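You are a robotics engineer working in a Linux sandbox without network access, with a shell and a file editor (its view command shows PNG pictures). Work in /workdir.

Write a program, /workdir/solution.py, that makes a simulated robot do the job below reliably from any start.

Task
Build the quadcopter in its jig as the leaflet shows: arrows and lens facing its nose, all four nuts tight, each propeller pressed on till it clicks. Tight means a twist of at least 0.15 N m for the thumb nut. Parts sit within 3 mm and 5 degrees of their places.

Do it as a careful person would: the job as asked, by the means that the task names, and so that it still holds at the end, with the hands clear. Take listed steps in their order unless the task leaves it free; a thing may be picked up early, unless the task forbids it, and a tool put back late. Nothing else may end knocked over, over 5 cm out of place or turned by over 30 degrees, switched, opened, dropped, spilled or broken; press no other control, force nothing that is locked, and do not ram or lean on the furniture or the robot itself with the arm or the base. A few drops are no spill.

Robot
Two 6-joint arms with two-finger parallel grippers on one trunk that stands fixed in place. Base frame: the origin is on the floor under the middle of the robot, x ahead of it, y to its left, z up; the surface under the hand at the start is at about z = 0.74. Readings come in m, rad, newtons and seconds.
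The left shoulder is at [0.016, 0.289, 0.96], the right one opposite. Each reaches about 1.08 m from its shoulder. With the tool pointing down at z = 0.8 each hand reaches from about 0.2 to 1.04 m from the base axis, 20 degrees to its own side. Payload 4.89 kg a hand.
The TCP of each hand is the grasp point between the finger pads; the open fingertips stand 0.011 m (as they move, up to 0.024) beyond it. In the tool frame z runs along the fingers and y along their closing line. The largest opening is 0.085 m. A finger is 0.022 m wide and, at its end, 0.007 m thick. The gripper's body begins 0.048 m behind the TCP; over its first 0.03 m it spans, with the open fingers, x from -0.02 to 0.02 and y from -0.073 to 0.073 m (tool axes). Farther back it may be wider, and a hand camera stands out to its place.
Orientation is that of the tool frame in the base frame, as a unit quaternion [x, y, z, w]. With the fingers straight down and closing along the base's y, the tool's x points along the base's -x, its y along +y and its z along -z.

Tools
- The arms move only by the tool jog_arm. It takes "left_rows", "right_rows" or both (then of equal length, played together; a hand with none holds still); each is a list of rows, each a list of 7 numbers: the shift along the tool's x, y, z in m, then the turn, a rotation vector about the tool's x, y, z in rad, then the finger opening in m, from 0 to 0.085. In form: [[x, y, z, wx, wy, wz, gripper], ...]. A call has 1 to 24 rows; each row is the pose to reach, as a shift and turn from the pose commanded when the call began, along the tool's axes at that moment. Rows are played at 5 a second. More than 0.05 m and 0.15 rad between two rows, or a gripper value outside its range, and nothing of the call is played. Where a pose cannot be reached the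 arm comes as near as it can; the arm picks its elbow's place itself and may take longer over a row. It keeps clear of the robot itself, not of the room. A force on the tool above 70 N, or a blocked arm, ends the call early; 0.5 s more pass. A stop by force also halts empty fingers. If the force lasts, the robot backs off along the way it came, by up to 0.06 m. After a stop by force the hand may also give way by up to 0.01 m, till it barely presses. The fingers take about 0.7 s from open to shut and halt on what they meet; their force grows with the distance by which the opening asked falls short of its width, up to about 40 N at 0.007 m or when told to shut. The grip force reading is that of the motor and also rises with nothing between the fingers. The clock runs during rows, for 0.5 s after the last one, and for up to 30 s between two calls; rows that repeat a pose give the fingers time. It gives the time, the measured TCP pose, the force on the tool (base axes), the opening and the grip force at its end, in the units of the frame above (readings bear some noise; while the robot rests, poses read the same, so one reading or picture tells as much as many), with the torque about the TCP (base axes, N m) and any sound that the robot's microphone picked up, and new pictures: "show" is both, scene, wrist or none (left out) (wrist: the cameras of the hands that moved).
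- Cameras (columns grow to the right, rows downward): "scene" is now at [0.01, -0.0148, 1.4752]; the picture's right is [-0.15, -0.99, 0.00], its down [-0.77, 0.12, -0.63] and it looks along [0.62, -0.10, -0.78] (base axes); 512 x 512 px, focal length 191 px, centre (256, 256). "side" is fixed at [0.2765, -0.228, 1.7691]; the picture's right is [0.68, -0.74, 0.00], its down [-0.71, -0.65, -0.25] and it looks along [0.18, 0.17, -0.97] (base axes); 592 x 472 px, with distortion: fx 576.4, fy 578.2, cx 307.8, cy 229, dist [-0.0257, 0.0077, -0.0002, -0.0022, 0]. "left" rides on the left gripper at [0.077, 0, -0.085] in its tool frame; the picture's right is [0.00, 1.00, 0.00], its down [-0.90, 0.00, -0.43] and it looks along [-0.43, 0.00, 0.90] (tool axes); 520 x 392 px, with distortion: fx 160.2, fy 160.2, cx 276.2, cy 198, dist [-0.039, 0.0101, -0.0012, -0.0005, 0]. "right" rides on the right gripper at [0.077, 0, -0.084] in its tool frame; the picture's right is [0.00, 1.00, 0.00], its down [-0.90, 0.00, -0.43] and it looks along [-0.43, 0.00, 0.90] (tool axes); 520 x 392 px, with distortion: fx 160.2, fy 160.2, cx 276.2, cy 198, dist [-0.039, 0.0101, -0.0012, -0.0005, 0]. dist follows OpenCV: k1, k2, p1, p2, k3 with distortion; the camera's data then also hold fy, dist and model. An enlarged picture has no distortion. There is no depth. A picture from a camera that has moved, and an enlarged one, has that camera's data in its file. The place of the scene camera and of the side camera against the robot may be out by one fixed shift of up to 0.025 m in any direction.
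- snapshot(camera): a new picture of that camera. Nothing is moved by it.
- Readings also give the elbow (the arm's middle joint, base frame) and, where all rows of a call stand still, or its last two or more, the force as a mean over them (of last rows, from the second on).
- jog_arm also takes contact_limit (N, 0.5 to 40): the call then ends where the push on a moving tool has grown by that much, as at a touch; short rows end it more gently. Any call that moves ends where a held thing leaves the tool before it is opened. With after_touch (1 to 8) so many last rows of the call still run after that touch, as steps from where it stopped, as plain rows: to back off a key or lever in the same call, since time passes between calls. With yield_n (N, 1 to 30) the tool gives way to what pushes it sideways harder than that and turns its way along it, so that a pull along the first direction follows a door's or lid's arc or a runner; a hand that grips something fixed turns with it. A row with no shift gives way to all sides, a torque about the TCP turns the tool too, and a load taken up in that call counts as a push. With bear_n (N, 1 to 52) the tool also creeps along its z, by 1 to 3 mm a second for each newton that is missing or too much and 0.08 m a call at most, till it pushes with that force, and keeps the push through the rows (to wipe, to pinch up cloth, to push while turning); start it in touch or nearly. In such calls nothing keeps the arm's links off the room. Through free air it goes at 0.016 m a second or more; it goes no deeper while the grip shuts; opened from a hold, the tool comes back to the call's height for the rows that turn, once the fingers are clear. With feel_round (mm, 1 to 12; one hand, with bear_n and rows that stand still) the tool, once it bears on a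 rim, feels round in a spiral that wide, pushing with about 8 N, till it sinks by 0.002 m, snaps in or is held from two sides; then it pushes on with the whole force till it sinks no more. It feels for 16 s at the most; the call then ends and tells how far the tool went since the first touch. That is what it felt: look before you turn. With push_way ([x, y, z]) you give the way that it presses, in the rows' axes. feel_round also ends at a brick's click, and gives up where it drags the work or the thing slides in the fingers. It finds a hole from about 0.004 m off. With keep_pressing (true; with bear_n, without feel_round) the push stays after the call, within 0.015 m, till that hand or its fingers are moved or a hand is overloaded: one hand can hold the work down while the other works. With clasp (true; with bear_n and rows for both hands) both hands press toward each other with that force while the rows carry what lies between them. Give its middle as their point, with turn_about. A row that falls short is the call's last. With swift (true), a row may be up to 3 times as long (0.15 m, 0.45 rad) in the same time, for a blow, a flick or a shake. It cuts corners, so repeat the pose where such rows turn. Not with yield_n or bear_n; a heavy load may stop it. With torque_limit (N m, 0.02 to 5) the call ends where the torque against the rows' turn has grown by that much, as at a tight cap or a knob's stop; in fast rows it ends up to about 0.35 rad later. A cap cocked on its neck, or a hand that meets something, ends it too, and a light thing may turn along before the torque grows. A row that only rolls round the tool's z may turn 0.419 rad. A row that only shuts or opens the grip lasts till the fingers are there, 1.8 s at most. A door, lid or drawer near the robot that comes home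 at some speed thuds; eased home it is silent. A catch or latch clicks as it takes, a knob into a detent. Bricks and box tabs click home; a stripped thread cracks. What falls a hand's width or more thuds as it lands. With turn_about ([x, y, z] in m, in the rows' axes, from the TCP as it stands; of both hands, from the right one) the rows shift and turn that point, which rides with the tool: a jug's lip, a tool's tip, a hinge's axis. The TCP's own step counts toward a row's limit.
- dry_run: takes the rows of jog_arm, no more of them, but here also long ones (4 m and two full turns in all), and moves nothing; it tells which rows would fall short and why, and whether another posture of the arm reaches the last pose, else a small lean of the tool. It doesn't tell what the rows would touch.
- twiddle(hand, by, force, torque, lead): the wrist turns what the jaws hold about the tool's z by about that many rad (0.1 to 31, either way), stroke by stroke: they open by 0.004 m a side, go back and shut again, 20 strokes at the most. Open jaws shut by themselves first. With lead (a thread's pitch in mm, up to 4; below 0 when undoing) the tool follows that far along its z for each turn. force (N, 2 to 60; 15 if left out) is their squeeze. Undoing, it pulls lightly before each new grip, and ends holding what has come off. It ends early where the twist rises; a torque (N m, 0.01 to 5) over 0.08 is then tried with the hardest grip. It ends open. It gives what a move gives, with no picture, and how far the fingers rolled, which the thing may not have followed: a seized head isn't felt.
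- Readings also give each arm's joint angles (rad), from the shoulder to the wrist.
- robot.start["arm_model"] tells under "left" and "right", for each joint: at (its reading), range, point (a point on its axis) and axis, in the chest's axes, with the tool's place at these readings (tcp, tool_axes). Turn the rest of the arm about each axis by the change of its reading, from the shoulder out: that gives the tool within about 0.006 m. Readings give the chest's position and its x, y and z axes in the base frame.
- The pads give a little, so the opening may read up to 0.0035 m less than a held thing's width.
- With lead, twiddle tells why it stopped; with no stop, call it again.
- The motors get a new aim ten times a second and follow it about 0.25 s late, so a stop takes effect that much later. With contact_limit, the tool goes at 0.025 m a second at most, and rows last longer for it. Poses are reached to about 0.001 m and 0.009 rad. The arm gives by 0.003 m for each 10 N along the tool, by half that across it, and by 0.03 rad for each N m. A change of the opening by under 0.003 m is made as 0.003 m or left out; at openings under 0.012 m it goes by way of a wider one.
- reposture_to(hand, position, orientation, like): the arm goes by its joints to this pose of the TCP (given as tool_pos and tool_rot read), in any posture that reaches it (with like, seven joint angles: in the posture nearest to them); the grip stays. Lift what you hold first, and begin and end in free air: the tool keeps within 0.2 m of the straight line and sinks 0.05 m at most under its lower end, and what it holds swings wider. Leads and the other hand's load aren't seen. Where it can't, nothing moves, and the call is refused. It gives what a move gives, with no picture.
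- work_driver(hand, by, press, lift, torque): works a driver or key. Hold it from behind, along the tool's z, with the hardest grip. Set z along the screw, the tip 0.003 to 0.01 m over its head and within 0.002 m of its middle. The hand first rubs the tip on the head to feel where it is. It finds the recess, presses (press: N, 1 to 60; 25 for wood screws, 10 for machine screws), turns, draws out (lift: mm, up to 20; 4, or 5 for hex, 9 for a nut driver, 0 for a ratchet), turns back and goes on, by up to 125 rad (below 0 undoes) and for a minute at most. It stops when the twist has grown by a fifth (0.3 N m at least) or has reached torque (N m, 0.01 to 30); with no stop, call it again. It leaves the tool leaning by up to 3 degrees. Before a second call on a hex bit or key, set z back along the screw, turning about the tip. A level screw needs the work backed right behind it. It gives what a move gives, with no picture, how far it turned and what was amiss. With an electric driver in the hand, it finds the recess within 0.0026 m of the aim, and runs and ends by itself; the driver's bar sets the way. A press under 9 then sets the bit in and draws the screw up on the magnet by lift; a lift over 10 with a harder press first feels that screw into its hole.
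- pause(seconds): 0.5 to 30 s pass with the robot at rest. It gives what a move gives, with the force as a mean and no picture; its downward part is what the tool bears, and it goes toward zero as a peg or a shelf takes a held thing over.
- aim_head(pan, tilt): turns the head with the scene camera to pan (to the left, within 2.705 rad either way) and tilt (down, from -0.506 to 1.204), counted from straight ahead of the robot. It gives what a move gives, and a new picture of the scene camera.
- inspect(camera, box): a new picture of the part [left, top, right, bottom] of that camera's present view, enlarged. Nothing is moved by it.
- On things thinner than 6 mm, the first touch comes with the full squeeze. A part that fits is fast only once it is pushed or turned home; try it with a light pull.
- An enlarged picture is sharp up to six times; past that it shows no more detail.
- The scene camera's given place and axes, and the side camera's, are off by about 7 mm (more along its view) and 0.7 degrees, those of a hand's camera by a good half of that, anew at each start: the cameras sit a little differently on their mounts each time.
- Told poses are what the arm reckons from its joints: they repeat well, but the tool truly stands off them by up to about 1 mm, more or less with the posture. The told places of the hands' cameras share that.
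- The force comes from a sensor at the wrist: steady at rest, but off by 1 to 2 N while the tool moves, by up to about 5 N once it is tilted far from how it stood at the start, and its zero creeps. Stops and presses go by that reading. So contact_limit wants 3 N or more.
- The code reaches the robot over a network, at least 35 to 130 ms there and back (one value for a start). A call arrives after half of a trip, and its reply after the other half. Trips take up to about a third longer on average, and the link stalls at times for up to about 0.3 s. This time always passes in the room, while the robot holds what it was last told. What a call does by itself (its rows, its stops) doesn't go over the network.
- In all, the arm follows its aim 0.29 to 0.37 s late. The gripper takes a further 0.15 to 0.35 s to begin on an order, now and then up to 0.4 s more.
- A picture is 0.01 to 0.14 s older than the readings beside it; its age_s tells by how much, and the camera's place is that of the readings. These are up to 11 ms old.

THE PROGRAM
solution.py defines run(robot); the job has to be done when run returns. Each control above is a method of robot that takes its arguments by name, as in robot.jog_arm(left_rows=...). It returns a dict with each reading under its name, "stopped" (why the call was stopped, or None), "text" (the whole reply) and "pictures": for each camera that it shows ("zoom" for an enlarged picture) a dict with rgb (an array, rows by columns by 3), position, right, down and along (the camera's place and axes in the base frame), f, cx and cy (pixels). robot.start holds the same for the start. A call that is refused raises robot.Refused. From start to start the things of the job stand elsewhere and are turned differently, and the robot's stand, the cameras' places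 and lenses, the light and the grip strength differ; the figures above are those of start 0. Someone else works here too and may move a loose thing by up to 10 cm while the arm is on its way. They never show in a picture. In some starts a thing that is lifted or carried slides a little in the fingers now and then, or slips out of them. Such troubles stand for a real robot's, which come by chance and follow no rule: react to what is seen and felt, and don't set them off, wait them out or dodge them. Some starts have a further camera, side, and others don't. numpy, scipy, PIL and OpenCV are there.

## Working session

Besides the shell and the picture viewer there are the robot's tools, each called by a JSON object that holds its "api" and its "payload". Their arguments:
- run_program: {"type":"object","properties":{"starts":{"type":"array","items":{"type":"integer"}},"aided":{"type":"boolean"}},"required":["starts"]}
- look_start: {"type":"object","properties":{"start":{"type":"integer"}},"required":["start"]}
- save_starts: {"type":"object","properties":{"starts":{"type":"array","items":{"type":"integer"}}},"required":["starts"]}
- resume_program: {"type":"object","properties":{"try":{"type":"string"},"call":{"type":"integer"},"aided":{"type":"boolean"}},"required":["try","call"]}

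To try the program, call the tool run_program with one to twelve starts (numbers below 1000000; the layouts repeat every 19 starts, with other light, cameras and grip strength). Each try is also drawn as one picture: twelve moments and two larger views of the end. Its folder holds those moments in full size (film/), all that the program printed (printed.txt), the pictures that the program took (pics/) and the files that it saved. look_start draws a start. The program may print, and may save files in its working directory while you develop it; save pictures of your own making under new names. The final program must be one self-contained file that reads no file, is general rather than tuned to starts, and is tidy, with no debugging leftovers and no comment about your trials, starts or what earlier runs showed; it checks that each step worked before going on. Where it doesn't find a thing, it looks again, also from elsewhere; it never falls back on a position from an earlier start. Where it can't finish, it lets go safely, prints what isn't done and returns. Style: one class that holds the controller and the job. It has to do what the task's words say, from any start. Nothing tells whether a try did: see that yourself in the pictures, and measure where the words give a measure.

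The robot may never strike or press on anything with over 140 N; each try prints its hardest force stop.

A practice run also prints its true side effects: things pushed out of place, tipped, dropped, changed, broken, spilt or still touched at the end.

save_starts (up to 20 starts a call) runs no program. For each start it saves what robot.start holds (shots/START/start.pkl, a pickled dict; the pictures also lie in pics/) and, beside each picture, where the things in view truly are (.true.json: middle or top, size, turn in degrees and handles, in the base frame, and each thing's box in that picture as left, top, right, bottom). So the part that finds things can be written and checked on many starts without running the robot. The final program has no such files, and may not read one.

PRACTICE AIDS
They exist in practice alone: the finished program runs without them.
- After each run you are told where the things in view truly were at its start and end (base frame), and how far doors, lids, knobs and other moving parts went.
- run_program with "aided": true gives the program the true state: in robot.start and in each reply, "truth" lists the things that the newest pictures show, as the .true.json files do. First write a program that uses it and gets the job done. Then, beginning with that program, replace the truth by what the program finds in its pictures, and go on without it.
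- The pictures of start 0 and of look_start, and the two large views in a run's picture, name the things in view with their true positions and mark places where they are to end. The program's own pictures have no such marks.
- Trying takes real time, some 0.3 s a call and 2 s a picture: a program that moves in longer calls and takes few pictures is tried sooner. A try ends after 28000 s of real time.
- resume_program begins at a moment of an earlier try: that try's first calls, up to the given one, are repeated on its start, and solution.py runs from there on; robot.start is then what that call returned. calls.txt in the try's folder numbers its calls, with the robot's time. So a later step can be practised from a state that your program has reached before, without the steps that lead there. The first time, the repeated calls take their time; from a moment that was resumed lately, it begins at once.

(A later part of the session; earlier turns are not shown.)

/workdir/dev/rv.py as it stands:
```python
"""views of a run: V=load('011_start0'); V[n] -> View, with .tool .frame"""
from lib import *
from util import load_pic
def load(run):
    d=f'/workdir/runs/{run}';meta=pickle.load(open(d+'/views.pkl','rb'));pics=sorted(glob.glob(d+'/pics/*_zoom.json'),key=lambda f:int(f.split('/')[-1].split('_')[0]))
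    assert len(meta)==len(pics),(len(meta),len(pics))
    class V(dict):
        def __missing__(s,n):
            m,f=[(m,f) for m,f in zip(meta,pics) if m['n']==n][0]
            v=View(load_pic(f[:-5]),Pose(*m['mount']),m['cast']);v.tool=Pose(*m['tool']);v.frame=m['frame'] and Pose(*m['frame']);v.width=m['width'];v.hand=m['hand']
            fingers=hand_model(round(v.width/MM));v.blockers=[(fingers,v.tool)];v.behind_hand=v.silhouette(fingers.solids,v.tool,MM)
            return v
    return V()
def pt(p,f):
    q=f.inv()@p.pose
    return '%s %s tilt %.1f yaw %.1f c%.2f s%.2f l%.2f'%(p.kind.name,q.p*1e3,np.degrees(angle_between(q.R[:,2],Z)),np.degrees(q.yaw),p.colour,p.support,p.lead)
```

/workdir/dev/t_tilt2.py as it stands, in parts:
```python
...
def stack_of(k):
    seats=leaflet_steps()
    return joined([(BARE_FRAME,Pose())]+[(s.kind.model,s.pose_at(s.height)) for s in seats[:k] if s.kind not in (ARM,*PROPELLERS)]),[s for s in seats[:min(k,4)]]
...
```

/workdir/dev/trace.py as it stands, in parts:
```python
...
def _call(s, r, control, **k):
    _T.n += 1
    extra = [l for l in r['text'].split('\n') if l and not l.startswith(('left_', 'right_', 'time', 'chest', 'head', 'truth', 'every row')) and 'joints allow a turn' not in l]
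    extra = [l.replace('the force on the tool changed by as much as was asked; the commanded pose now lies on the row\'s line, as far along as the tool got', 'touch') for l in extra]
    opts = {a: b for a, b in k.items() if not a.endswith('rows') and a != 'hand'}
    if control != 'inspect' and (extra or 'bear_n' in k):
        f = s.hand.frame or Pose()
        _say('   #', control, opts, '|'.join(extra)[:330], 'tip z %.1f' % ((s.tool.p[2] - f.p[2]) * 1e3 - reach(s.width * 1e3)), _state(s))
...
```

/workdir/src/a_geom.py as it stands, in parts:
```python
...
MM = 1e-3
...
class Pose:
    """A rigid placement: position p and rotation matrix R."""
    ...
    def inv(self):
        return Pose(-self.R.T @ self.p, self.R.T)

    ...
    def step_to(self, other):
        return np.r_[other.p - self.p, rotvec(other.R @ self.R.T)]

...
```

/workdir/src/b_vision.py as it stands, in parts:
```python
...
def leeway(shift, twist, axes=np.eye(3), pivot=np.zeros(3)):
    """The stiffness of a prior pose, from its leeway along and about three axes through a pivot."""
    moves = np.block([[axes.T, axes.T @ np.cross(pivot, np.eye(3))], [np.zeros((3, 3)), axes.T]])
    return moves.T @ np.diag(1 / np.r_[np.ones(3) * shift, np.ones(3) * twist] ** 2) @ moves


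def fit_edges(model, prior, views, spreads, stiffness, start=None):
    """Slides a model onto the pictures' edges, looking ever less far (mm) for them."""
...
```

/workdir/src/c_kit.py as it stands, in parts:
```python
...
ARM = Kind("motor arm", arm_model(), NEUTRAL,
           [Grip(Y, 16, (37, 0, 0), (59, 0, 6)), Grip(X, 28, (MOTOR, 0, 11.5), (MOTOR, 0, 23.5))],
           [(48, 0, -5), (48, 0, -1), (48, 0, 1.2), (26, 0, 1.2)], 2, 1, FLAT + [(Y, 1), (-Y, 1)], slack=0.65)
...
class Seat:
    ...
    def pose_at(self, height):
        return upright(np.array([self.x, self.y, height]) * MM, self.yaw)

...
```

{"api": "run_program", "payload": {"starts": [247,243,259,245,241,242,244,246,248,249,250,251]}}

```text
start 247: the program ran to its end; ended at 1094 s after 546 calls; force stops 0; side effects: none; picture: runs/021_start247/film.png
truly, at the start (base frame, m): motor arm middle [0.402, 0.131, 0.778], turned -90.0 degrees; spacer sleeve middle [0.494, -0.04, 0.766], turned 149.0 degrees; motor arm middle [0.454, 0.131, 0.778], turned -90.0 degrees; spacer sleeve middle [0.694, 0.16, 0.752], turned -63.0 degrees; motor arm middle [0.506, 0.131, 0.778], turned -90.0 degrees; spacer sleeve middle [0.685, 0.001, 0.752], turned -56.0 degrees; motor arm middle [0.558, 0.131, 0.778], turned -90.0 degrees; spacer sleeve middle [0.683, 0.072, 0.752], turned 150.0 degrees; speed controller middle [0.407, -0.262, 0.761], turned -73.0 degrees; flight controller middle [0.634, -0.19, 0.762], turned 38.0 degrees; flight camera middle [0.688, -0.388, 0.753], turned 52.0 degrees; top plate middle [0.605, -0.4, 0.767], turned -90.0 degrees; thumb nut middle [0.336, -0.241, 0.747], turned -122.0 degrees; push-on propeller middle [0.392, -0.376, 0.77], turned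 -90.0 degrees; thumb nut middle [0.471, 0.039, 0.761], turned -77.0 degrees; push-on propeller middle [0.432, -0.376, 0.77], turned -90.0 degrees
truly, at the end (base frame, m): motor arm middle [0.448, -0.181, 0.784], turned -135.0 degrees; spacer sleeve middle [0.537, -0.093, 0.786], turned 132.0 degrees; motor arm middle [0.572, -0.182, 0.784], turned -45.0 degrees; spacer sleeve middle [0.483, -0.093, 0.786], turned -78.0 degrees; motor arm middle [0.572, -0.058, 0.784], turned 45.0 degrees; spacer sleeve middle [0.537, -0.147, 0.786], turned -122.0 degrees; motor arm middle [0.448, -0.059, 0.784], turned 136.0 degrees; spacer sleeve middle [0.483, -0.147, 0.786], turned -175.0 degrees; speed controller middle [0.51, -0.12, 0.774], turned -90.0 degrees; flight controller middle [0.51, -0.12, 0.784], turned -90.0 degrees; flight camera middle [0.57, -0.12, 0.78], turned -90.0 degrees; top plate middle [0.511, -0.12, 0.804], turned -90.0 degrees; thumb nut middle [0.336, -0.241, 0.747], turned -122.0 degrees; push-on propeller middle [0.392, -0.376, 0.77], turned -90.0 degrees; thumb nut middle [0.471, 0.039, 0.761], turned -77.0 degrees; push-on propeller middle [0.432, -0.376, 0.77], turned -90.0 degrees
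Setback: the speed controller slipped out of the fingers
Setback: the motor arm slipped out of the fingers
      ~~~~~^^^^^^^^^^^^^^^
  File "solution.py", line 2228, in _work
    if max(np.abs([*sw, *strayed * 1e3])) > 1.5 or all(x.pose for x in s.seats): _shot(_T.last, [(s.stack(), s.hand.frame.shifted(strayed))] + [(ARM.model, s.hand.frame @ a.pose) for a in arms], 'work')
                                                                                                             ~~~~~~~~~~~~~~~~~~~~^^^^^^^^^
  File "solution.py", line 72, in shifted
    return Pose(self.p + shift, self.R)
                ~~~~~~~^~~~~~~
ValueError: operands could not be broadcast together with shapes (3,) (2,)

start 243: the program ran to its end; ended at 395 s after 278 calls; force stops 0; side effects: none; picture: runs/021_start243/film.png
truly, at the start (base frame, m): motor arm middle [0.402, 0.281, 0.778], turned -90.0 degrees; spacer sleeve middle [0.47, 0.199, 0.766], turned -141.0 degrees; motor arm middle [0.454, 0.281, 0.778], turned -90.0 degrees; spacer sleeve middle [0.68, 0.337, 0.746], turned 96.0 degrees; motor arm middle [0.506, 0.281, 0.778], turned -90.0 degrees; spacer sleeve middle [0.687, -0.042, 0.752], turned -70.0 degrees; motor arm middle [0.558, 0.281, 0.778], turned -90.0 degrees; spacer sleeve middle [0.664, 0.172, 0.766], turned 148.0 degrees; speed controller middle [0.578, -0.34, 0.755], turned 23.0 degrees; flight controller middle [0.663, -0.093, 0.757], turned -9.0 degrees; flight camera middle [0.614, -0.109, 0.767], turned -78.0 degrees; top plate middle [0.605, -0.25, 0.767], turned -90.0 degrees; thumb nut middle [0.335, 0.279, 0.747], turned 178.0 degrees; push-on propeller middle [0.392, -0.226, 0.77], turned -90.0 degrees; thumb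 nut middle [0.356, 0.21, 0.761], turned -177.0 degrees; push-on propeller middle [0.432, -0.226, 0.77], turned -90.0 degrees
truly, at the end (base frame, m): motor arm middle [0.449, 0.092, 0.784], turned 135.0 degrees; spacer sleeve middle [0.47, 0.199, 0.766], turned -141.0 degrees; motor arm middle [0.448, -0.032, 0.784], turned -135.0 degrees; spacer sleeve middle [0.68, 0.337, 0.746], turned 96.0 degrees; motor arm middle [0.572, 0.091, 0.784], turned 44.0 degrees; spacer sleeve middle [0.687, -0.042, 0.752], turned -70.0 degrees; motor arm middle [0.572, -0.032, 0.784], turned -45.0 degrees; spacer sleeve middle [0.664, 0.172, 0.766], turned 148.0 degrees; speed controller middle [0.509, 0.03, 0.774], turned -90.0 degrees; flight controller middle [0.51, 0.03, 0.784], turned -90.0 degrees; flight camera middle [0.614, -0.109, 0.767], turned -78.0 degrees; top plate middle [0.605, -0.25, 0.767], turned -90.0 degrees; thumb nut middle [0.335, 0.279, 0.747], turned 178.0 degrees; push-on propeller middle [0.392, -0.226, 0.77], turned -90.0 degrees; thumb nut middle [0.356, 0.21, 0.761], turned -177.0 degrees; push-on propeller middle [0.432, -0.226, 0.77], turned -90.0 degrees
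      ~~~~~^^^^^^^^^^^^^^^
  File "solution.py", line 2228, in _work
    if max(np.abs([*sw, *strayed * 1e3])) > 1.5 or all(x.pose for x in s.seats): _shot(_T.last, [(s.stack(), s.hand.frame.shifted(strayed))] + [(ARM.model, s.hand.frame @ a.pose) for a in arms], 'work')
                                                                                                             ~~~~~~~~~~~~~~~~~~~~^^^^^^^^^
  File "solution.py", line 72, in shifted
    return Pose(self.p + shift, self.R)
                ~~~~~~~^~~~~~~
ValueError: operands could not be broadcast together with shapes (3,) (2,)

start 259: the program ran to its end; ended at 508 s after 320 calls; force stops 0; side effects: none; picture: runs/021_start259/film.png
truly, at the start (base frame, m): motor arm middle [0.302, 0.131, 0.778], turned -90.0 degrees; spacer sleeve middle [0.578, 0.183, 0.746], turned -91.0 degrees; motor arm middle [0.354, 0.131, 0.778], turned -90.0 degrees; spacer sleeve middle [0.549, -0.023, 0.766], turned 36.0 degrees; motor arm middle [0.406, 0.131, 0.778], turned -90.0 degrees; spacer sleeve middle [0.577, -0.056, 0.752], turned 25.0 degrees; motor arm middle [0.458, 0.131, 0.778], turned -90.0 degrees; spacer sleeve middle [0.501, 0.042, 0.766], turned -48.0 degrees; speed controller middle [0.441, -0.247, 0.761], turned -96.0 degrees; flight controller middle [0.577, -0.301, 0.756], turned -66.0 degrees; flight camera middle [0.529, -0.185, 0.767], turned -1.0 degrees; top plate middle [0.505, -0.4, 0.767], turned -90.0 degrees; thumb nut middle [0.283, 0.03, 0.761], turned 134.0 degrees; push-on propeller middle [0.292, -0.376, 0.77], turned -90.0 degrees; thumb nut middle [0.245, -0.311, 0.749], turned -127.0 degrees; push-on propeller middle [0.332, -0.376, 0.77],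 turned -90.0 degrees
truly, at the end (base frame, m): motor arm middle [0.348, -0.057, 0.785], turned 135.0 degrees; spacer sleeve middle [0.578, 0.183, 0.746], turned -91.0 degrees; motor arm middle [0.348, -0.182, 0.785], turned -135.0 degrees; spacer sleeve middle [0.549, -0.023, 0.766], turned 36.0 degrees; motor arm middle [0.472, -0.057, 0.784], turned 45.0 degrees; spacer sleeve middle [0.577, -0.056, 0.752], turned 25.0 degrees; motor arm middle [0.472, -0.182, 0.784], turned -45.0 degrees; spacer sleeve middle [0.501, 0.042, 0.766], turned -48.0 degrees; speed controller middle [0.409, -0.12, 0.775], turned -90.0 degrees; flight controller middle [0.41, -0.12, 0.785], turned -90.0 degrees; flight camera middle [0.47, -0.12, 0.779], turned -90.0 degrees; top plate middle [0.505, -0.4, 0.767], turned -90.0 degrees; thumb nut middle [0.283, 0.03, 0.761], turned 134.0 degrees; push-on propeller middle [0.292, -0.376, 0.77], turned -90.0 degrees; thumb nut middle [0.245, -0.31, 0.749], turned -127.0 degrees; push-on propeller middle [0.332, -0.376, 0.77], turned -90.0 degrees
Setback: the flight controller is no longer where it was
      ~~~~~^^^^^^^^^^^^^^^
  File "solution.py", line 2228, in _work
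    if max(np.abs([*sw, *strayed * 1e3])) > 1.5 or all(x.pose for x in s.seats): _shot(_T.last, [(s.stack(), s.hand.frame.shifted(strayed))] + [(ARM.model, s.hand.frame @ a.pose) for a in arms], 'work')
                                                                                                             ~~~~~~~~~~~~~~~~~~~~^^^^^^^^^
  File "solution.py", line 72, in shifted
    return Pose(self.p + shift, self.R)
                ~~~~~~~^~~~~~~
ValueError: operands could not be broadcast together with shapes (3,) (2,)

start 245: the program ran to its end; ended at 583 s after 356 calls; force stops 0; side effects: none; picture: runs/021_start245/film.png
truly, at the start (base frame, m): motor arm middle [0.352, 0.331, 0.778], turned -90.0 degrees; spacer sleeve middle [0.609, 0.412, 0.766], turned -108.0 degrees; motor arm middle [0.404, 0.331, 0.778], turned -90.0 degrees; spacer sleeve middle [0.632, 0.142, 0.746], turned -89.0 degrees; motor arm middle [0.456, 0.331, 0.778], turned -90.0 degrees; spacer sleeve middle [0.597, 0.217, 0.766], turned -12.0 degrees; motor arm middle [0.508, 0.331, 0.778], turned -90.0 degrees; spacer sleeve middle [0.671, 0.324, 0.752], turned 13.0 degrees; speed controller middle [0.489, -0.046, 0.761], turned -153.0 degrees; flight controller middle [0.613, 0.074, 0.756], turned 87.0 degrees; flight camera middle [0.67, -0.048, 0.753], turned -56.0 degrees; top plate middle [0.555, -0.2, 0.767], turned -90.0 degrees; thumb nut middle [0.288, 0.17, 0.747], turned -118.0 degrees; push-on propeller middle [0.342, -0.176, 0.77], turned -90.0 degrees; thumb nut middle [0.294, -0.082, 0.747], turned -138.0 degrees; push-on propeller middle [0.382, -0.176, 0.77], turned -90.0 degrees
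truly, at the end (base frame, m): motor arm middle [0.398, 0.142, 0.785], turned 135.0 degrees; spacer sleeve middle [0.609, 0.412, 0.766], turned -108.0 degrees; motor arm middle [0.398, 0.018, 0.785], turned -136.0 degrees; spacer sleeve middle [0.632, 0.142, 0.746], turned -89.0 degrees; motor arm middle [0.521, 0.018, 0.784], turned -46.0 degrees; spacer sleeve middle [0.597, 0.217, 0.766], turned -12.0 degrees; motor arm middle [0.522, 0.142, 0.784], turned 45.0 degrees; spacer sleeve middle [0.671, 0.324, 0.752], turned 13.0 degrees; speed controller middle [0.46, 0.08, 0.775], turned -89.0 degrees; flight controller middle [0.46, 0.081, 0.785], turned -89.0 degrees; flight camera middle [0.52, 0.081, 0.779], turned -90.0 degrees; top plate middle [0.555, -0.2, 0.767], turned -90.0 degrees; thumb nut middle [0.288, 0.17, 0.747], turned -118.0 degrees; push-on propeller middle [0.342, -0.176, 0.77], turned -90.0 degrees; thumb nut middle [0.294, -0.082, 0.747], turned -138.0 degrees; push-on propeller middle [0.382, -0.176, 0.77], turned -90.0 degrees
      ~~~~~^^^^^^^^^^^^^^^
  File "solution.py", line 2228, in _work
    if max(np.abs([*sw, *strayed * 1e3])) > 1.5 or all(x.pose for x in s.seats): _shot(_T.last, [(s.stack(), s.hand.frame.shifted(strayed))] + [(ARM.model, s.hand.frame @ a.pose) for a in arms], 'work')
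                                                                                                             ~~~~~~~~~~~~~~~~~~~~^^^^^^^^^
  File "solution.py", line 72, in shifted
    return Pose(self.p + shift, self.R)
                ~~~~~~~^~~~~~~
ValueError: operands could not be broadcast together with shapes (3,) (2,)

start 241: the program ran to its end; ended at 639 s after 435 calls; force stops 0; side effects: none; picture: runs/021_start241/film.png
truly, at the start (base frame, m): motor arm middle [0.402, 0.131, 0.778], turned -90.0 degrees; spacer sleeve middle [0.537, 0.048, 0.766], turned 159.0 degrees; motor arm middle [0.454, 0.131, 0.778], turned -90.0 degrees; spacer sleeve middle [0.684, 0.182, 0.752], turned 28.0 degrees; motor arm middle [0.506, 0.131, 0.778], turned -90.0 degrees; spacer sleeve middle [0.68, -0.023, 0.752], turned 6.0 degrees; motor arm middle [0.558, 0.131, 0.778], turned -90.0 degrees; spacer sleeve middle [0.679, -0.09, 0.752], turned 135.0 degrees; speed controller middle [0.476, -0.223, 0.761], turned 59.0 degrees; flight controller middle [0.671, -0.164, 0.76], turned -133.0 degrees; flight camera middle [0.591, 0.02, 0.767], turned 12.0 degrees; top plate middle [0.605, -0.4, 0.767], turned -90.0 degrees; thumb nut middle [0.589, -0.248, 0.761], turned 156.0 degrees; push-on propeller middle [0.392, -0.376, 0.77], turned -90.0 degrees; thumb nut middle [0.342, -0.265, 0.747], turned 144.0 degrees; push-on propeller middle [0.432, -0.376, 0.77], turned -90.0 degrees
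truly, at the end (base frame, m): motor arm middle [0.449, -0.182, 0.784], turned -134.0 degrees; spacer sleeve middle [0.536, -0.092, 0.785], turned 160.0 degrees; motor arm middle [0.448, -0.058, 0.784], turned 135.0 degrees; spacer sleeve middle [0.483, -0.093, 0.785], turned -9.0 degrees; motor arm middle [0.572, -0.182, 0.784], turned -45.0 degrees; spacer sleeve middle [0.483, -0.146, 0.786], turned 6.0 degrees; motor arm middle [0.572, -0.058, 0.784], turned 45.0 degrees; spacer sleeve middle [0.536, -0.146, 0.785], turned 91.0 degrees; speed controller middle [0.51, -0.119, 0.774], turned -90.0 degrees; flight controller middle [0.509, -0.12, 0.784], turned -90.0 degrees; flight camera middle [0.57, -0.119, 0.78], turned -90.0 degrees; top plate middle [0.509, -0.119, 0.804], turned -90.0 degrees; thumb nut middle [0.589, -0.248, 0.761], turned 156.0 degrees; push-on propeller middle [0.392, -0.376, 0.77], turned -90.0 degrees; thumb nut middle [0.342, -0.265, 0.747], turned 144.0 degrees; push-on propeller middle [0.432, -0.376, 0.77], turned -90.0 degrees
Setback: the motor arm slipped out of the fingers
      ~~~~~^^^^^^^^^^^^^^^
  File "solution.py", line 2228, in _work
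    if max(np.abs([*sw, *strayed * 1e3])) > 1.5 or all(x.pose for x in s.seats): _shot(_T.last, [(s.stack(), s.hand.frame.shifted(strayed))] + [(ARM.model, s.hand.frame @ a.pose) for a in arms], 'work')
                                                                                                             ~~~~~~~~~~~~~~~~~~~~^^^^^^^^^
  File "solution.py", line 72, in shifted
    return Pose(self.p + shift, self.R)
                ~~~~~~~^~~~~~~
ValueError: operands could not be broadcast together with shapes (3,) (2,)

start 242: the program ran to its end; ended at 458 s after 310 calls; force stops 0; side effects: none; picture: runs/021_start242/film.png
truly, at the start (base frame, m): motor arm middle [0.352, 0.281, 0.778], turned -90.0 degrees; spacer sleeve middle [0.582, 0.362, 0.766], turned -153.0 degrees; motor arm middle [0.404, 0.281, 0.778], turned -90.0 degrees; spacer sleeve middle [0.541, 0.152, 0.766], turned 111.0 degrees; motor arm middle [0.456, 0.281, 0.778], turned -90.0 degrees; spacer sleeve middle [0.628, 0.337, 0.746], turned -88.0 degrees; motor arm middle [0.508, 0.281, 0.778], turned -90.0 degrees; spacer sleeve middle [0.604, 0.261, 0.766], turned 94.0 degrees; speed controller middle [0.433, 0.126, 0.761], turned -136.0 degrees; flight controller middle [0.639, -0.22, 0.752], turned 68.0 degrees; flight camera middle [0.585, -0.024, 0.767], turned -15.0 degrees; top plate middle [0.555, -0.25, 0.767], turned -90.0 degrees; thumb nut middle [0.279, -0.089, 0.747], turned -30.0 degrees; push-on propeller middle [0.342, -0.226, 0.77], turned -90.0 degrees; thumb nut middle [0.498, -0.137, 0.761], turned 129.0 degrees; push-on propeller middle [0.382, -0.226, 0.77], turned -90.0 degrees
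truly, at the end (base frame, m): motor arm middle [0.398, 0.092, 0.785], turned 134.0 degrees; spacer sleeve middle [0.582, 0.362, 0.766], turned -153.0 degrees; motor arm middle [0.398, -0.032, 0.785], turned -135.0 degrees; spacer sleeve middle [0.536, 0.18, 0.766], turned 110.0 degrees; motor arm middle [0.522, 0.092, 0.784], turned 45.0 degrees; spacer sleeve middle [0.628, 0.337, 0.746], turned -88.0 degrees; motor arm middle [0.522, -0.032, 0.784], turned -45.0 degrees; spacer sleeve middle [0.604, 0.261, 0.766], turned 94.0 degrees; speed controller middle [0.46, 0.029, 0.775], turned -90.0 degrees; flight controller middle [0.46, 0.03, 0.785], turned -90.0 degrees; flight camera middle [0.52, 0.029, 0.779], turned -90.0 degrees; top plate middle [0.555, -0.25, 0.767], turned -90.0 degrees; thumb nut middle [0.279, -0.089, 0.747], turned -30.0 degrees; push-on propeller middle [0.342, -0.226, 0.77], turned -90.0 degrees; thumb nut middle [0.498, -0.137, 0.761], turned 129.0 degrees; push-on propeller middle [0.382, -0.226, 0.77], turned -90.0 degrees
      ~~~~~^^^^^^^^^^^^^^^
  File "solution.py", line 2228, in _work
    if max(np.abs([*sw, *strayed * 1e3])) > 1.5 or all(x.pose for x in s.seats): _shot(_T.last, [(s.stack(), s.hand.frame.shifted(strayed))] + [(ARM.model, s.hand.frame @ a.pose) for a in arms], 'work')
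                                                                                                             ~~~~~~~~~~~~~~~~~~~~^^^^^^^^^
  File "solution.py", line 72, in shifted
    return Pose(self.p + shift, self.R)
                ~~~~~~~^~~~~~~
ValueError: operands could not be broadcast together with shapes (3,) (2,)

start 244: the program ran to its end; ended at 584 s after 391 calls; force stops 0; side effects: none; picture: runs/021_start244/film.png
truly, at the start (base frame, m): motor arm middle [0.302, 0.231, 0.778], turned -90.0 degrees; spacer sleeve middle [0.421, 0.352, 0.752], turned -169.0 degrees; motor arm middle [0.354, 0.231, 0.778], turned -90.0 degrees; spacer sleeve middle [0.542, 0.081, 0.766], turned 173.0 degrees; motor arm middle [0.406, 0.231, 0.778], turned -90.0 degrees; spacer sleeve middle [0.591, 0.166, 0.752], turned 106.0 degrees; motor arm middle [0.458, 0.231, 0.778], turned -90.0 degrees; spacer sleeve middle [0.493, 0.046, 0.766], turned 15.0 degrees; speed controller middle [0.346, -0.148, 0.761], turned -153.0 degrees; flight controller middle [0.566, -0.155, 0.757], turned 112.0 degrees; flight camera middle [0.521, -0.091, 0.767], turned -104.0 degrees; top plate middle [0.505, -0.3, 0.767], turned -90.0 degrees; thumb nut middle [0.313, 0.096, 0.761], turned 142.0 degrees; push-on propeller middle [0.292, -0.276, 0.77], turned -90.0 degrees; thumb nut middle [0.227, 0.027, 0.747], turned 112.0 degrees; push-on propeller middle [0.332, -0.276, 0.77], turned -90.0 degrees
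truly, at the end (base frame, m): motor arm middle [0.348, 0.041, 0.785], turned 135.0 degrees; spacer sleeve middle [0.421, 0.352, 0.752], turned -169.0 degrees; motor arm middle [0.348, -0.083, 0.785], turned -134.0 degrees; spacer sleeve middle [0.542, 0.081, 0.766], turned 173.0 degrees; motor arm middle [0.472, -0.082, 0.784], turned -45.0 degrees; spacer sleeve middle [0.591, 0.166, 0.752], turned 106.0 degrees; motor arm middle [0.471, 0.042, 0.784], turned 46.0 degrees; spacer sleeve middle [0.441, 0.09, 0.766], turned -30.0 degrees; speed controller middle [0.41, -0.02, 0.775], turned -90.0 degrees; flight controller middle [0.411, -0.02, 0.785], turned -90.0 degrees; flight camera middle [0.47, -0.021, 0.779], turned -90.0 degrees; top plate middle [0.505, -0.3, 0.767], turned -90.0 degrees; thumb nut middle [0.297, 0.127, 0.761], turned 165.0 degrees; push-on propeller middle [0.292, -0.276, 0.77], turned -90.0 degrees; thumb nut middle [0.227, 0.027, 0.747], turned 112.0 degrees; push-on propeller middle [0.332, -0.276, 0.77], turned -90.0 degrees
      ~~~~~^^^^^^^^^^^^^^^
  File "solution.py", line 2228, in _work
    if max(np.abs([*sw, *strayed * 1e3])) > 1.5 or all(x.pose for x in s.seats): _shot(_T.last, [(s.stack(), s.hand.frame.shifted(strayed))] + [(ARM.model, s.hand.frame @ a.pose) for a in arms], 'work')
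                                                                                                             ~~~~~~~~~~~~~~~~~~~~^^^^^^^^^
  File "solution.py", line 72, in shifted
    return Pose(self.p + shift, self.R)
                ~~~~~~~^~~~~~~
ValueError: operands could not be broadcast together with shapes (3,) (2,)

start 246: the program ran to its end; ended at 357 s after 239 calls; force stops 0; side effects: none; picture: runs/021_start246/film.png
truly, at the start (base frame, m): motor arm middle [0.352, 0.231, 0.778], turned -90.0 degrees; spacer sleeve middle [0.557, 0.338, 0.752], turned -32.0 degrees; motor arm middle [0.404, 0.231, 0.778], turned -90.0 degrees; spacer sleeve middle [0.63, 0.092, 0.752], turned -130.0 degrees; motor arm middle [0.456, 0.231, 0.778], turned -90.0 degrees; spacer sleeve middle [0.575, 0.055, 0.766], turned 136.0 degrees; motor arm middle [0.508, 0.231, 0.778], turned -90.0 degrees; spacer sleeve middle [0.623, 0.054, 0.752], turned -16.0 degrees; speed controller middle [0.331, -0.033, 0.761], turned -29.0 degrees; flight controller middle [0.562, 0.111, 0.762], turned -74.0 degrees; flight camera middle [0.637, -0.027, 0.752], turned -135.0 degrees; top plate middle [0.555, -0.3, 0.767], turned -90.0 degrees; push-on propeller middle [0.342, -0.276, 0.77], turned -90.0 degrees; thumb nut middle [0.386, -0.129, 0.761], turned -143.0 degrees; push-on propeller middle [0.382, -0.276, 0.77], turned -90.0 degrees; thumb nut middle [0.327, -0.165, 0.761], turned -102.0 degrees
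truly, at the end (base frame, m): motor arm middle [0.352, 0.231, 0.778], turned -90.0 degrees; spacer sleeve middle [0.557, 0.338, 0.752], turned -32.0 degrees; motor arm middle [0.397, -0.081, 0.784], turned -135.0 degrees; spacer sleeve middle [0.63, 0.092, 0.752], turned -130.0 degrees; motor arm middle [0.522, -0.083, 0.784], turned -45.0 degrees; spacer sleeve middle [0.567, 0.014, 0.766], turned 153.0 degrees; motor arm middle [0.522, 0.041, 0.784], turned 45.0 degrees; spacer sleeve middle [0.623, 0.054, 0.752], turned -16.0 degrees; speed controller middle [0.331, -0.033, 0.761], turned -29.0 degrees; flight controller middle [0.484, 0.102, 0.762], turned -90.0 degrees; flight camera middle [0.637, -0.027, 0.752], turned -135.0 degrees; top plate middle [0.555, -0.3, 0.767], turned -90.0 degrees; thumb nut middle [0.293, -0.289, 0.747], turned 121.0 degrees; push-on propeller middle [0.342, -0.276, 0.77], turned -90.0 degrees; thumb nut middle [0.409, -0.153, 0.761], turned -137.0 degrees; push-on propeller middle [0.382, -0.276, 0.77], turned -90.0 degrees
      ~~~~~^^^^^^^^^^^^^^^
  File "solution.py", line 2228, in _work
    if max(np.abs([*sw, *strayed * 1e3])) > 1.5 or all(x.pose for x in s.seats): _shot(_T.last, [(s.stack(), s.hand.frame.shifted(strayed))] + [(ARM.model, s.hand.frame @ a.pose) for a in arms], 'work')
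                                                                                                             ~~~~~~~~~~~~~~~~~~~~^^^^^^^^^
  File "solution.py", line 72, in shifted
    return Pose(self.p + shift, self.R)
                ~~~~~~~^~~~~~~
ValueError: operands could not be broadcast together with shapes (3,) (2,)

start 248: the program ran to its end; ended at 626 s after 402 calls; force stops 0; side effects: none; picture: runs/021_start248/film.png
truly, at the start (base frame, m): motor arm middle [0.352, 0.231, 0.778], turned -90.0 degrees; spacer sleeve middle [0.292, 0.239, 0.752], turned 44.0 degrees; motor arm middle [0.404, 0.231, 0.778], turned -90.0 degrees; spacer sleeve middle [0.59, 0.144, 0.766], turned -21.0 degrees; motor arm middle [0.456, 0.231, 0.778], turned -90.0 degrees; spacer sleeve middle [0.553, -0.012, 0.766], turned -45.0 degrees; motor arm middle [0.508, 0.231, 0.778], turned -90.0 degrees; spacer sleeve middle [0.605, -0.141, 0.766], turned -69.0 degrees; speed controller middle [0.531, -0.395, 0.754], turned -138.0 degrees; flight controller middle [0.607, -0.074, 0.762], turned -77.0 degrees; flight camera middle [0.672, 0.056, 0.753], turned -58.0 degrees; top plate middle [0.555, -0.3, 0.767], turned -90.0 degrees; thumb nut middle [0.29, -0.279, 0.75], turned -89.0 degrees; push-on propeller middle [0.342, -0.276, 0.77], turned -90.0 degrees; thumb nut middle [0.379, 0.031, 0.761], turned 135.0 degrees; push-on propeller middle [0.382, -0.276, 0.77], turned -90.0 degrees
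truly, at the end (base frame, m): motor arm middle [0.398, 0.043, 0.785], turned 135.0 degrees; spacer sleeve middle [0.292, 0.239, 0.752], turned 44.0 degrees; motor arm middle [0.398, -0.082, 0.785], turned -135.0 degrees; spacer sleeve middle [0.59, 0.144, 0.766], turned -21.0 degrees; motor arm middle [0.522, -0.081, 0.784], turned -45.0 degrees; spacer sleeve middle [0.553, -0.012, 0.766], turned -45.0 degrees; motor arm middle [0.522, 0.042, 0.784], turned 45.0 degrees; spacer sleeve middle [0.605, -0.141, 0.766], turned -69.0 degrees; speed controller middle [0.46, -0.02, 0.775], turned -90.0 degrees; flight controller middle [0.461, -0.02, 0.785], turned -90.0 degrees; flight camera middle [0.52, -0.019, 0.779], turned -90.0 degrees; top plate middle [0.555, -0.3, 0.767], turned -90.0 degrees; thumb nut middle [0.29, -0.279, 0.75], turned -89.0 degrees; push-on propeller middle [0.342, -0.276, 0.77], turned -90.0 degrees; thumb nut middle [0.476, 0.075, 0.761], turned 135.0 degrees; push-on propeller middle [0.382, -0.276, 0.77], turned -90.0 degrees
Setback: the speed controller is no longer where it was
      ~~~~~^^^^^^^^^^^^^^^
  File "solution.py", line 2228, in _work
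    if max(np.abs([*sw, *strayed * 1e3])) > 1.5 or all(x.pose for x in s.seats): _shot(_T.last, [(s.stack(), s.hand.frame.shifted(strayed))] + [(ARM.model, s.hand.frame @ a.pose) for a in arms], 'work')
                                                                                                             ~~~~~~~~~~~~~~~~~~~~^^^^^^^^^
  File "solution.py", line 72, in shifted
    return Pose(self.p + shift, self.R)
                ~~~~~~~^~~~~~~
ValueError: operands could not be broadcast together with shapes (3,) (2,)

start 249: the program ran to its end; ended at 503 s after 320 calls; force stops 0; side effects: none; picture: runs/021_start249/film.png
truly, at the start (base frame, m): motor arm middle [0.402, 0.281, 0.778], turned -90.0 degrees; spacer sleeve middle [0.587, 0.404, 0.752], turned -112.0 degrees; motor arm middle [0.454, 0.281, 0.778], turned -90.0 degrees; spacer sleeve middle [0.685, 0.268, 0.752], turned -88.0 degrees; motor arm middle [0.506, 0.281, 0.778], turned -90.0 degrees; spacer sleeve middle [0.676, 0.031, 0.752], turned 56.0 degrees; motor arm middle [0.558, 0.281, 0.778], turned -90.0 degrees; spacer sleeve middle [0.66, 0.192, 0.766], turned -152.0 degrees; speed controller middle [0.567, -0.066, 0.761], turned -146.0 degrees; flight controller middle [0.676, -0.115, 0.756], turned 140.0 degrees; flight camera middle [0.624, 0.065, 0.767], turned 75.0 degrees; top plate middle [0.605, -0.25, 0.767], turned -90.0 degrees; thumb nut middle [0.357, 0.336, 0.761], turned 150.0 degrees; push-on propeller middle [0.392, -0.226, 0.77], turned -90.0 degrees; thumb nut middle [0.339, -0.09, 0.747], turned 75.0 degrees; push-on propeller middle [0.432, -0.226, 0.77], turned -90.0 degrees
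truly, at the end (base frame, m): motor arm middle [0.447, 0.092, 0.785], turned 136.0 degrees; spacer sleeve middle [0.587, 0.404, 0.752], turned -112.0 degrees; motor arm middle [0.447, -0.032, 0.785], turned -135.0 degrees; spacer sleeve middle [0.685, 0.268, 0.752], turned -88.0 degrees; motor arm middle [0.571, 0.092, 0.784], turned 45.0 degrees; spacer sleeve middle [0.676, 0.031, 0.752], turned 56.0 degrees; motor arm middle [0.571, -0.032, 0.784], turned -45.0 degrees; spacer sleeve middle [0.66, 0.192, 0.766], turned -152.0 degrees; speed controller middle [0.51, 0.03, 0.775], turned -90.0 degrees; flight controller middle [0.509, 0.03, 0.785], turned -89.0 degrees; flight camera middle [0.57, 0.03, 0.779], turned -89.0 degrees; top plate middle [0.605, -0.25, 0.767], turned -90.0 degrees; thumb nut middle [0.357, 0.336, 0.761], turned 149.0 degrees; push-on propeller middle [0.392, -0.226, 0.77], turned -90.0 degrees; thumb nut middle [0.339, -0.09, 0.747], turned 75.0 degrees; push-on propeller middle [0.432, -0.226, 0.77], turned -90.0 degrees
Setback: the speed controller is no longer where it was
      ~~~~~^^^^^^^^^^^^^^^
  File "solution.py", line 2228, in _work
    if max(np.abs([*sw, *strayed * 1e3])) > 1.5 or all(x.pose for x in s.seats): _shot(_T.last, [(s.stack(), s.hand.frame.shifted(strayed))] + [(ARM.model, s.hand.frame @ a.pose) for a in arms], 'work')
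                                                                                                             ~~~~~~~~~~~~~~~~~~~~^^^^^^^^^
  File "solution.py", line 72, in shifted
    return Pose(self.p + shift, self.R)
                ~~~~~~~^~~~~~~
ValueError: operands could not be broadcast together with shapes (3,) (2,)

start 250: the program ran to its end; ended at 1387 s after 662 calls; force stops 0; side effects: none; picture: runs/021_start250/film.png
truly, at the start (base frame, m): motor arm middle [0.402, 0.181, 0.778], turned -90.0 degrees; spacer sleeve middle [0.563, 0.287, 0.752], turned -28.0 degrees; motor arm middle [0.454, 0.181, 0.778], turned -90.0 degrees; spacer sleeve middle [0.683, 0.201, 0.746], turned -97.0 degrees; motor arm middle [0.506, 0.181, 0.778], turned -90.0 degrees; spacer sleeve middle [0.6, -0.109, 0.766], turned -83.0 degrees; motor arm middle [0.558, 0.181, 0.778], turned -90.0 degrees; spacer sleeve middle [0.674, -0.173, 0.752], turned 62.0 degrees; speed controller middle [0.582, -0.27, 0.761], turned -92.0 degrees; flight controller middle [0.697, -0.356, 0.748], turned -119.0 degrees; flight camera middle [0.604, 0.059, 0.767], turned -153.0 degrees; top plate middle [0.605, -0.35, 0.767], turned -90.0 degrees; thumb nut middle [0.437, -0.181, 0.761], turned 73.0 degrees; push-on propeller middle [0.392, -0.326, 0.77], turned -90.0 degrees; thumb nut middle [0.372, -0.176, 0.761], turned -38.0 degrees; push-on propeller middle [0.432, -0.326, 0.77], turned -90.0 degrees
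truly, at the end (base frame, m): motor arm middle [0.448, -0.009, 0.784], turned 136.0 degrees; spacer sleeve middle [0.537, -0.043, 0.786], turned -11.0 degrees; motor arm middle [0.449, -0.132, 0.784], turned -134.0 degrees; spacer sleeve middle [0.483, -0.043, 0.786], turned 37.0 degrees; motor arm middle [0.572, -0.132, 0.784], turned -45.0 degrees; spacer sleeve middle [0.537, -0.098, 0.786], turned -97.0 degrees; motor arm middle [0.572, -0.009, 0.784], turned 44.0 degrees; spacer sleeve middle [0.483, -0.097, 0.786], turned 56.0 degrees; speed controller middle [0.51, -0.07, 0.774], turned -90.0 degrees; flight controller middle [0.51, -0.07, 0.784], turned -90.0 degrees; flight camera middle [0.57, -0.07, 0.78], turned -90.0 degrees; top plate middle [0.51, -0.07, 0.804], turned -90.0 degrees; thumb nut middle [0.391, -0.229, 0.761], turned 75.0 degrees; push-on propeller middle [0.392, -0.326, 0.77], turned -90.0 degrees; thumb nut middle [0.372, -0.176, 0.761], turned -38.0 degrees; push-on propeller middle [0.432, -0.326, 0.77], turned -90.0 degrees
Setback: the thumb nut is no longer where it was
      ~~~~~^^^^^^^^^^^^^^^
  File "solution.py", line 2228, in _work
    if max(np.abs([*sw, *strayed * 1e3])) > 1.5 or all(x.pose for x in s.seats): _shot(_T.last, [(s.stack(), s.hand.frame.shifted(strayed))] + [(ARM.model, s.hand.frame @ a.pose) for a in arms], 'work')
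                                                                                                             ~~~~~~~~~~~~~~~~~~~~^^^^^^^^^
  File "solution.py", line 72, in shifted
    return Pose(self.p + shift, self.R)
                ~~~~~~~^~~~~~~
ValueError: operands could not be broadcast together with shapes (3,) (2,)

start 251: the program ran to its end; ended at 507 s after 352 calls; force stops 0; side effects: none; picture: runs/021_start251/film.png
truly, at the start (base frame, m): motor arm middle [0.352, 0.131, 0.778], turned -90.0 degrees; spacer sleeve middle [0.602, 0.248, 0.752], turned -26.0 degrees; motor arm middle [0.404, 0.131, 0.778], turned -90.0 degrees; spacer sleeve middle [0.611, -0.021, 0.766], turned 175.0 degrees; motor arm middle [0.456, 0.131, 0.778], turned -90.0 degrees; spacer sleeve middle [0.573, 0.003, 0.766], turned -142.0 degrees; motor arm middle [0.508, 0.131, 0.778], turned -90.0 degrees; spacer sleeve middle [0.63, -0.258, 0.752], turned 17.0 degrees; speed controller middle [0.5, -0.255, 0.761], turned 97.0 degrees; flight controller middle [0.613, -0.185, 0.762], turned 130.0 degrees; flight camera middle [0.665, 0.155, 0.753], turned -23.0 degrees; top plate middle [0.555, -0.4, 0.767], turned -90.0 degrees; thumb nut middle [0.379, -0.165, 0.761], turned 36.0 degrees; push-on propeller middle [0.342, -0.376, 0.77], turned -90.0 degrees; thumb nut middle [0.357, 0.002, 0.761], turned 168.0 degrees; push-on propeller middle [0.382, -0.376, 0.77], turned -90.0 degrees
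truly, at the end (base frame, m): motor arm middle [0.398, -0.057, 0.785], turned 134.0 degrees; spacer sleeve middle [0.602, 0.248, 0.752], turned -26.0 degrees; motor arm middle [0.398, -0.181, 0.785], turned -135.0 degrees; spacer sleeve middle [0.611, -0.021, 0.766], turned 175.0 degrees; motor arm middle [0.522, -0.058, 0.784], turned 45.0 degrees; spacer sleeve middle [0.573, 0.003, 0.766], turned -142.0 degrees; motor arm middle [0.522, -0.182, 0.784], turned -45.0 degrees; spacer sleeve middle [0.63, -0.258, 0.752], turned 17.0 degrees; speed controller middle [0.459, -0.12, 0.775], turned -90.0 degrees; flight controller middle [0.46, -0.12, 0.785], turned -89.0 degrees; flight camera middle [0.52, -0.119, 0.779], turned -90.0 degrees; top plate middle [0.555, -0.4, 0.767], turned -90.0 degrees; thumb nut middle [0.431, -0.226, 0.761], turned 37.0 degrees; push-on propeller middle [0.342, -0.376, 0.77], turned -90.0 degrees; thumb nut middle [0.376, 0.03, 0.761], turned 168.0 degrees; push-on propeller middle [0.382, -0.376, 0.77], turned -90.0 degrees
      ~~~~~^^^^^^^^^^^^^^^
  File "solution.py", line 2228, in _work
    if max(np.abs([*sw, *strayed * 1e3])) > 1.5 or all(x.pose for x in s.seats): _shot(_T.last, [(s.stack(), s.hand.frame.shifted(strayed))] + [(ARM.model, s.hand.frame @ a.pose) for a in arms], 'work')
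                                                                                                             ~~~~~~~~~~~~~~~~~~~~^^^^^^^^^
  File "solution.py", line 72, in shifted
    return Pose(self.p + shift, self.R)
                ~~~~~~~^~~~~~~
ValueError: operands could not be broadcast together with shapes (3,) (2,)
```

```bash
cd /workdir; sed -i 's/s.hand.frame.shifted(strayed))/s.hand.frame.shifted(np.r_[strayed, 0]))/' dev/trace.py; for r in runs/021_start*; do echo "--- $r"; awk '/ == /{c=($0 ~ /camera/)} c&&/lowered/{print} /press |drag|TILT/{print}' $r/log.txt | cut -c8-90; grep WORK $r/log.txt | tail -1 | cut -c8-90; done
```

```text
--- runs/021_start241
c292    lowered to -0.9 (rest 0.0) F[-0.4 -0.3  4. ] w24.0 g33
c435    WORK r [-0.1 -3.7] [-0.   0.   0.8  0.4]
--- runs/021_start242
c293    lowered to -1.2 (rest 0.0) F[0.  0.  5.5] w23.9 g34
c305    press F[ 1.5 -0.9  8.8] w0.0 g32
c306    drag F[2.8 3.  8.1] w0.0 g33
c308    TILT [-1.8 -2.3  0. ]
c310    WORK r [-3.7 -0.6] [-0.3 -0.   0.3 -0.5]
--- runs/021_start243
c278    WORK r [-0.1  0.1] [-1.6  0.7  0.5 -0.4]
--- runs/021_start244
c372    lowered to 6.7 (rest 0.0) F[-0.7  0.   1.3] w24.1 g30
c373    lowered to -2.2 (rest 0.0) F[-1.4 -0.8  4.5] w24.1 g30
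c386    press F[ 1.5 -1.3  9.7] w0.0 g24
c387    drag F[0.2 4.4 9.9] w0.0 g24
c389    TILT [-0.2 -2.2  0. ]
c391    WORK r [-3.6 -0.4] [1.1 0.3 1.1 1.2]
--- runs/021_start245
c337    lowered to -1.4 (rest 0.0) F[3.1 0.3 1.8] w24.1 g23
c351    press F[ 1.2 -0.9  9.5] w0.0 g19
c352    drag F[ 1.  -5.   9.5] w0.0 g20
c354    TILT [-0.2  2.6  0. ]
c356    WORK r [-3.4  0.3] [-0.7 -0.9 -1.  -0.3]
--- runs/021_start246
c239    WORK l [-0.3 -0.1] [-0.8 -1.  -1.6]
--- runs/021_start247
c341    lowered to -1.3 (rest 0.0) F[-0.6  0.9  2.3] w23.9 g26
c546    WORK r [ 0.4 -0.2] [ 0.3 -0.  -0.3  1.8]
--- runs/021_start248
c386    lowered to -1.4 (rest 0.0) F[-0.6 -1.1  4.1] w24.1 g35
c397    press F[ 1.6 -2.  10. ] w0.0 g26
c398    drag F[ 2.6 -4.8 11.3] w0.0 g26
c400    TILT [-1.5  1.9  0. ]
c402    WORK r [-3.5  0.3] [-0.3  0.6  0.1  0.1]
--- runs/021_start249
c310    lowered to 7.2 (rest 0.0) F[0.2 0.8 1.6] w23.9 g34
c311    lowered to -3.1 (rest 0.0) F[0.4 2.7 7.8] w23.9 g34
c320    WORK l [-4.8 -0.2] [ 0.8 -0.1 -0.2  1.7]
--- runs/021_start250
c316    lowered to -1.2 (rest 0.0) F[0.3 0.7 5.1] w24.0 g34
c662    WORK r [ 0.2 -0.4] [-2.1 -0.5  1.   1.5]
--- runs/021_start251
c336    lowered to -1.5 (rest 0.0) F[-0.3  0.8  3.7] w23.9 g28
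c347    press F[ 1.  -0.3  9.1] w0.0 g18
c348    drag F[ 4.2 -2.9  9.8] w0.0 g18
c350    TILT [-1.6  2.   0. ]
c352    WORK l [-3.7  0.2] [-0.3  0.3 -0.8 -1. ]
--- runs/021_start259
c305    lowered to -1.1 (rest 0.0) F[ 2.5 -1.1  3.3] w24.0 g38
c315    press F[ 2.  -1.4 10.6] w0.0 g29
c316    drag F[ 5.  -1.4  9.3] w0.0 g29
c318    TILT [-2.9  0.   0. ]
c320    WORK r [-3.9  0.3] [-0.1  0.4 -0.2 -0.3]
```

```bash
cd /workdir; for r in 021_start249 021_start244; do awk '/ == /{c=($0 ~ /camera/)} c' runs/$r/log.txt | awk '/inhand/{p=1} p' | sed 's/the force on the tool//; s/jog_arm//' | cut -c8-250 | head -12; done; cd dev; cat > t_lean.py <<'E'
from rv import *
from t_tilt2 import stack_of
for a in sys.argv[1:]:
    run,n,k=a.split(':');v=load('021_start'+run)[int(n)];home=v.frame;stack,arms=stack_of(int(k));v.blockers=v.blockers+[(ARM.model,home@a.pose_at(0)) for a in arms]
    le,s=fit_edges(stack,home,[v],(2,1.5,1,.6,.4),leeway([2*MM,2*MM,.1*MM],[.001,.001,.02]))
    for i in range(2):
        le,s=fit_edges(stack,le,[v],(2,1.5,1,.6,.4),leeway(2*MM,[.03,.03,.02]));q=home.inv()@le
        print(a,q.p*1e3,np.degrees(Pose().step_to(q)[3:]),round(s,2),end=' | ')
    print()
E
python t_lean.py 241:435:12 242:310:7 244:391:7 245:356:7 248:402:7 249:320:7 251:352:7 259:320:7
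```

```text
c308    inhand d [ 0.4 -0.5 -0.2] [-0.  -0.1  0.8] own c0.89 s0.57 
c309    settle miss [0.  0.2 0.2]
c310     #  {'contact_limit': 7} stopped in row 18 (left hand): touch tip z 19.1 F[0.2 0.8 1.6] w23.9 g34
c310    lowered to 7.2 (rest 0.0) F[0.2 0.8 1.6] w23.9 g34
c311     #  {'bear_n': 9, 'feel_round': 2} the left tool went since the first touch: [0.0004, -0.0005, -0.0017] tip z 8.8 F[0.4 2.7 7.8] w23.9 g34
c311    lowered to -3.1 (rest 0.0) F[0.4 2.7 7.8] w23.9 g34
c314    settle miss [-0.2  0.3  0.3]
c317    examine DOUBT camera [56.5 -0.6 0.0] tilt 0.0 yaw 0.5 c1.04 s0.55 l0.27 d [ 1.5 -0.6  0. ]
c317  == camera
c320    WORK l [-4.8 -0.2] [ 0.8 -0.1 -0.2  1.7]
c320  Traceback (most recent call last):
"solution.py", line 2239, in run
c368    inhand d [-0.6  0.1  0.4] [ 0.1  0.  -0. ] own c1.05 s0.60 
c371    settle miss [ 0.1 -0.5  0.2]
c372     #  {'contact_limit': 7} stopped in row 18 (right hand): touch tip z 18.8 F[-0.7  0.   1.3] w24.1 g30
c372    lowered to 6.7 (rest 0.0) F[-0.7  0.   1.3] w24.1 g30
c373     #  {'bear_n': 9, 'feel_round': 2} the right tool went since the first touch: [0.0013, -0.0002, -0.0085]|stopped in row 2 (right hand): it sank and bears again, or is held from two sides; the commanded pose is now the measured one tip 
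c373    lowered to -2.2 (rest 0.0) F[-1.4 -0.8  4.5] w24.1 g30
c377    settle miss [-0.6  0.2 -0.4]
c380    examine OK camera [54.3 -0.0 -0.0] tilt 0.1 yaw -0.0 c1.06 s0.68 l0.20 d [-0.7 -0.  -0. ]
c384    settle miss [-0.3 -0.5 -0.3]
c386    press F[ 1.5 -1.3  9.7] w0.0 g24
c387    drag F[0.2 4.4 9.9] w0.0 g24
c389    TILT [-0.2 -2.2  0. ]
241:435:12 [-0.02 -0.05  0.69] [-1.23 -0.6   0.01] 0.3 | 241:435:12 [-0.03 -0.09  0.78] [-1.36 -0.63 -0.02] 0.3 | 
242:310:7 [-0.3  -0.55  1.36] [ 0.34  1.5  -0.25] 0.32 | 242:310:7 [-0.37 -0.52  1.61] [ 0.39  1.64 -0.26] 0.32 | 
244:391:7 [-0.23 -0.24  1.41] [ 0.34  1.69 -0.3 ] 0.32 | 244:391:7 [-0.3  -0.2   1.66] [ 0.41  1.85 -0.31] 0.32 | 
245:356:7 [0.03 0.21 1.23] [-0.13  1.57  0.47] 0.3 | 245:356:7 [-0.05  0.2   1.48] [-0.17  1.72  0.46] 0.3 | 
248:402:7 [-0.1   0.35  1.35] [0.06 1.6  0.38] 0.3 | 248:402:7 [-0.17  0.34  1.57] [0.06 1.74 0.37] 0.3 | 
249:320:7 [-1.2  -0.19  1.13] [-0.08  1.79 -0.  ] 0.32 | 249:320:7 [-1.24 -0.17  1.34] [-0.07  1.94 -0.03] 0.31 | 
251:352:7 [-0.44  0.22  1.77] [0.   1.74 0.52] 0.32 | 251:352:7 [-0.5   0.22  2.01] [0.01 1.89 0.51] 0.32 | 
259:320:7 [-0.49  0.28  1.66] [ 0.11  1.52 -0.06] 0.3 | 259:320:7 [-0.55  0.29  1.89] [ 0.12  1.66 -0.06] 0.29 | 
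```

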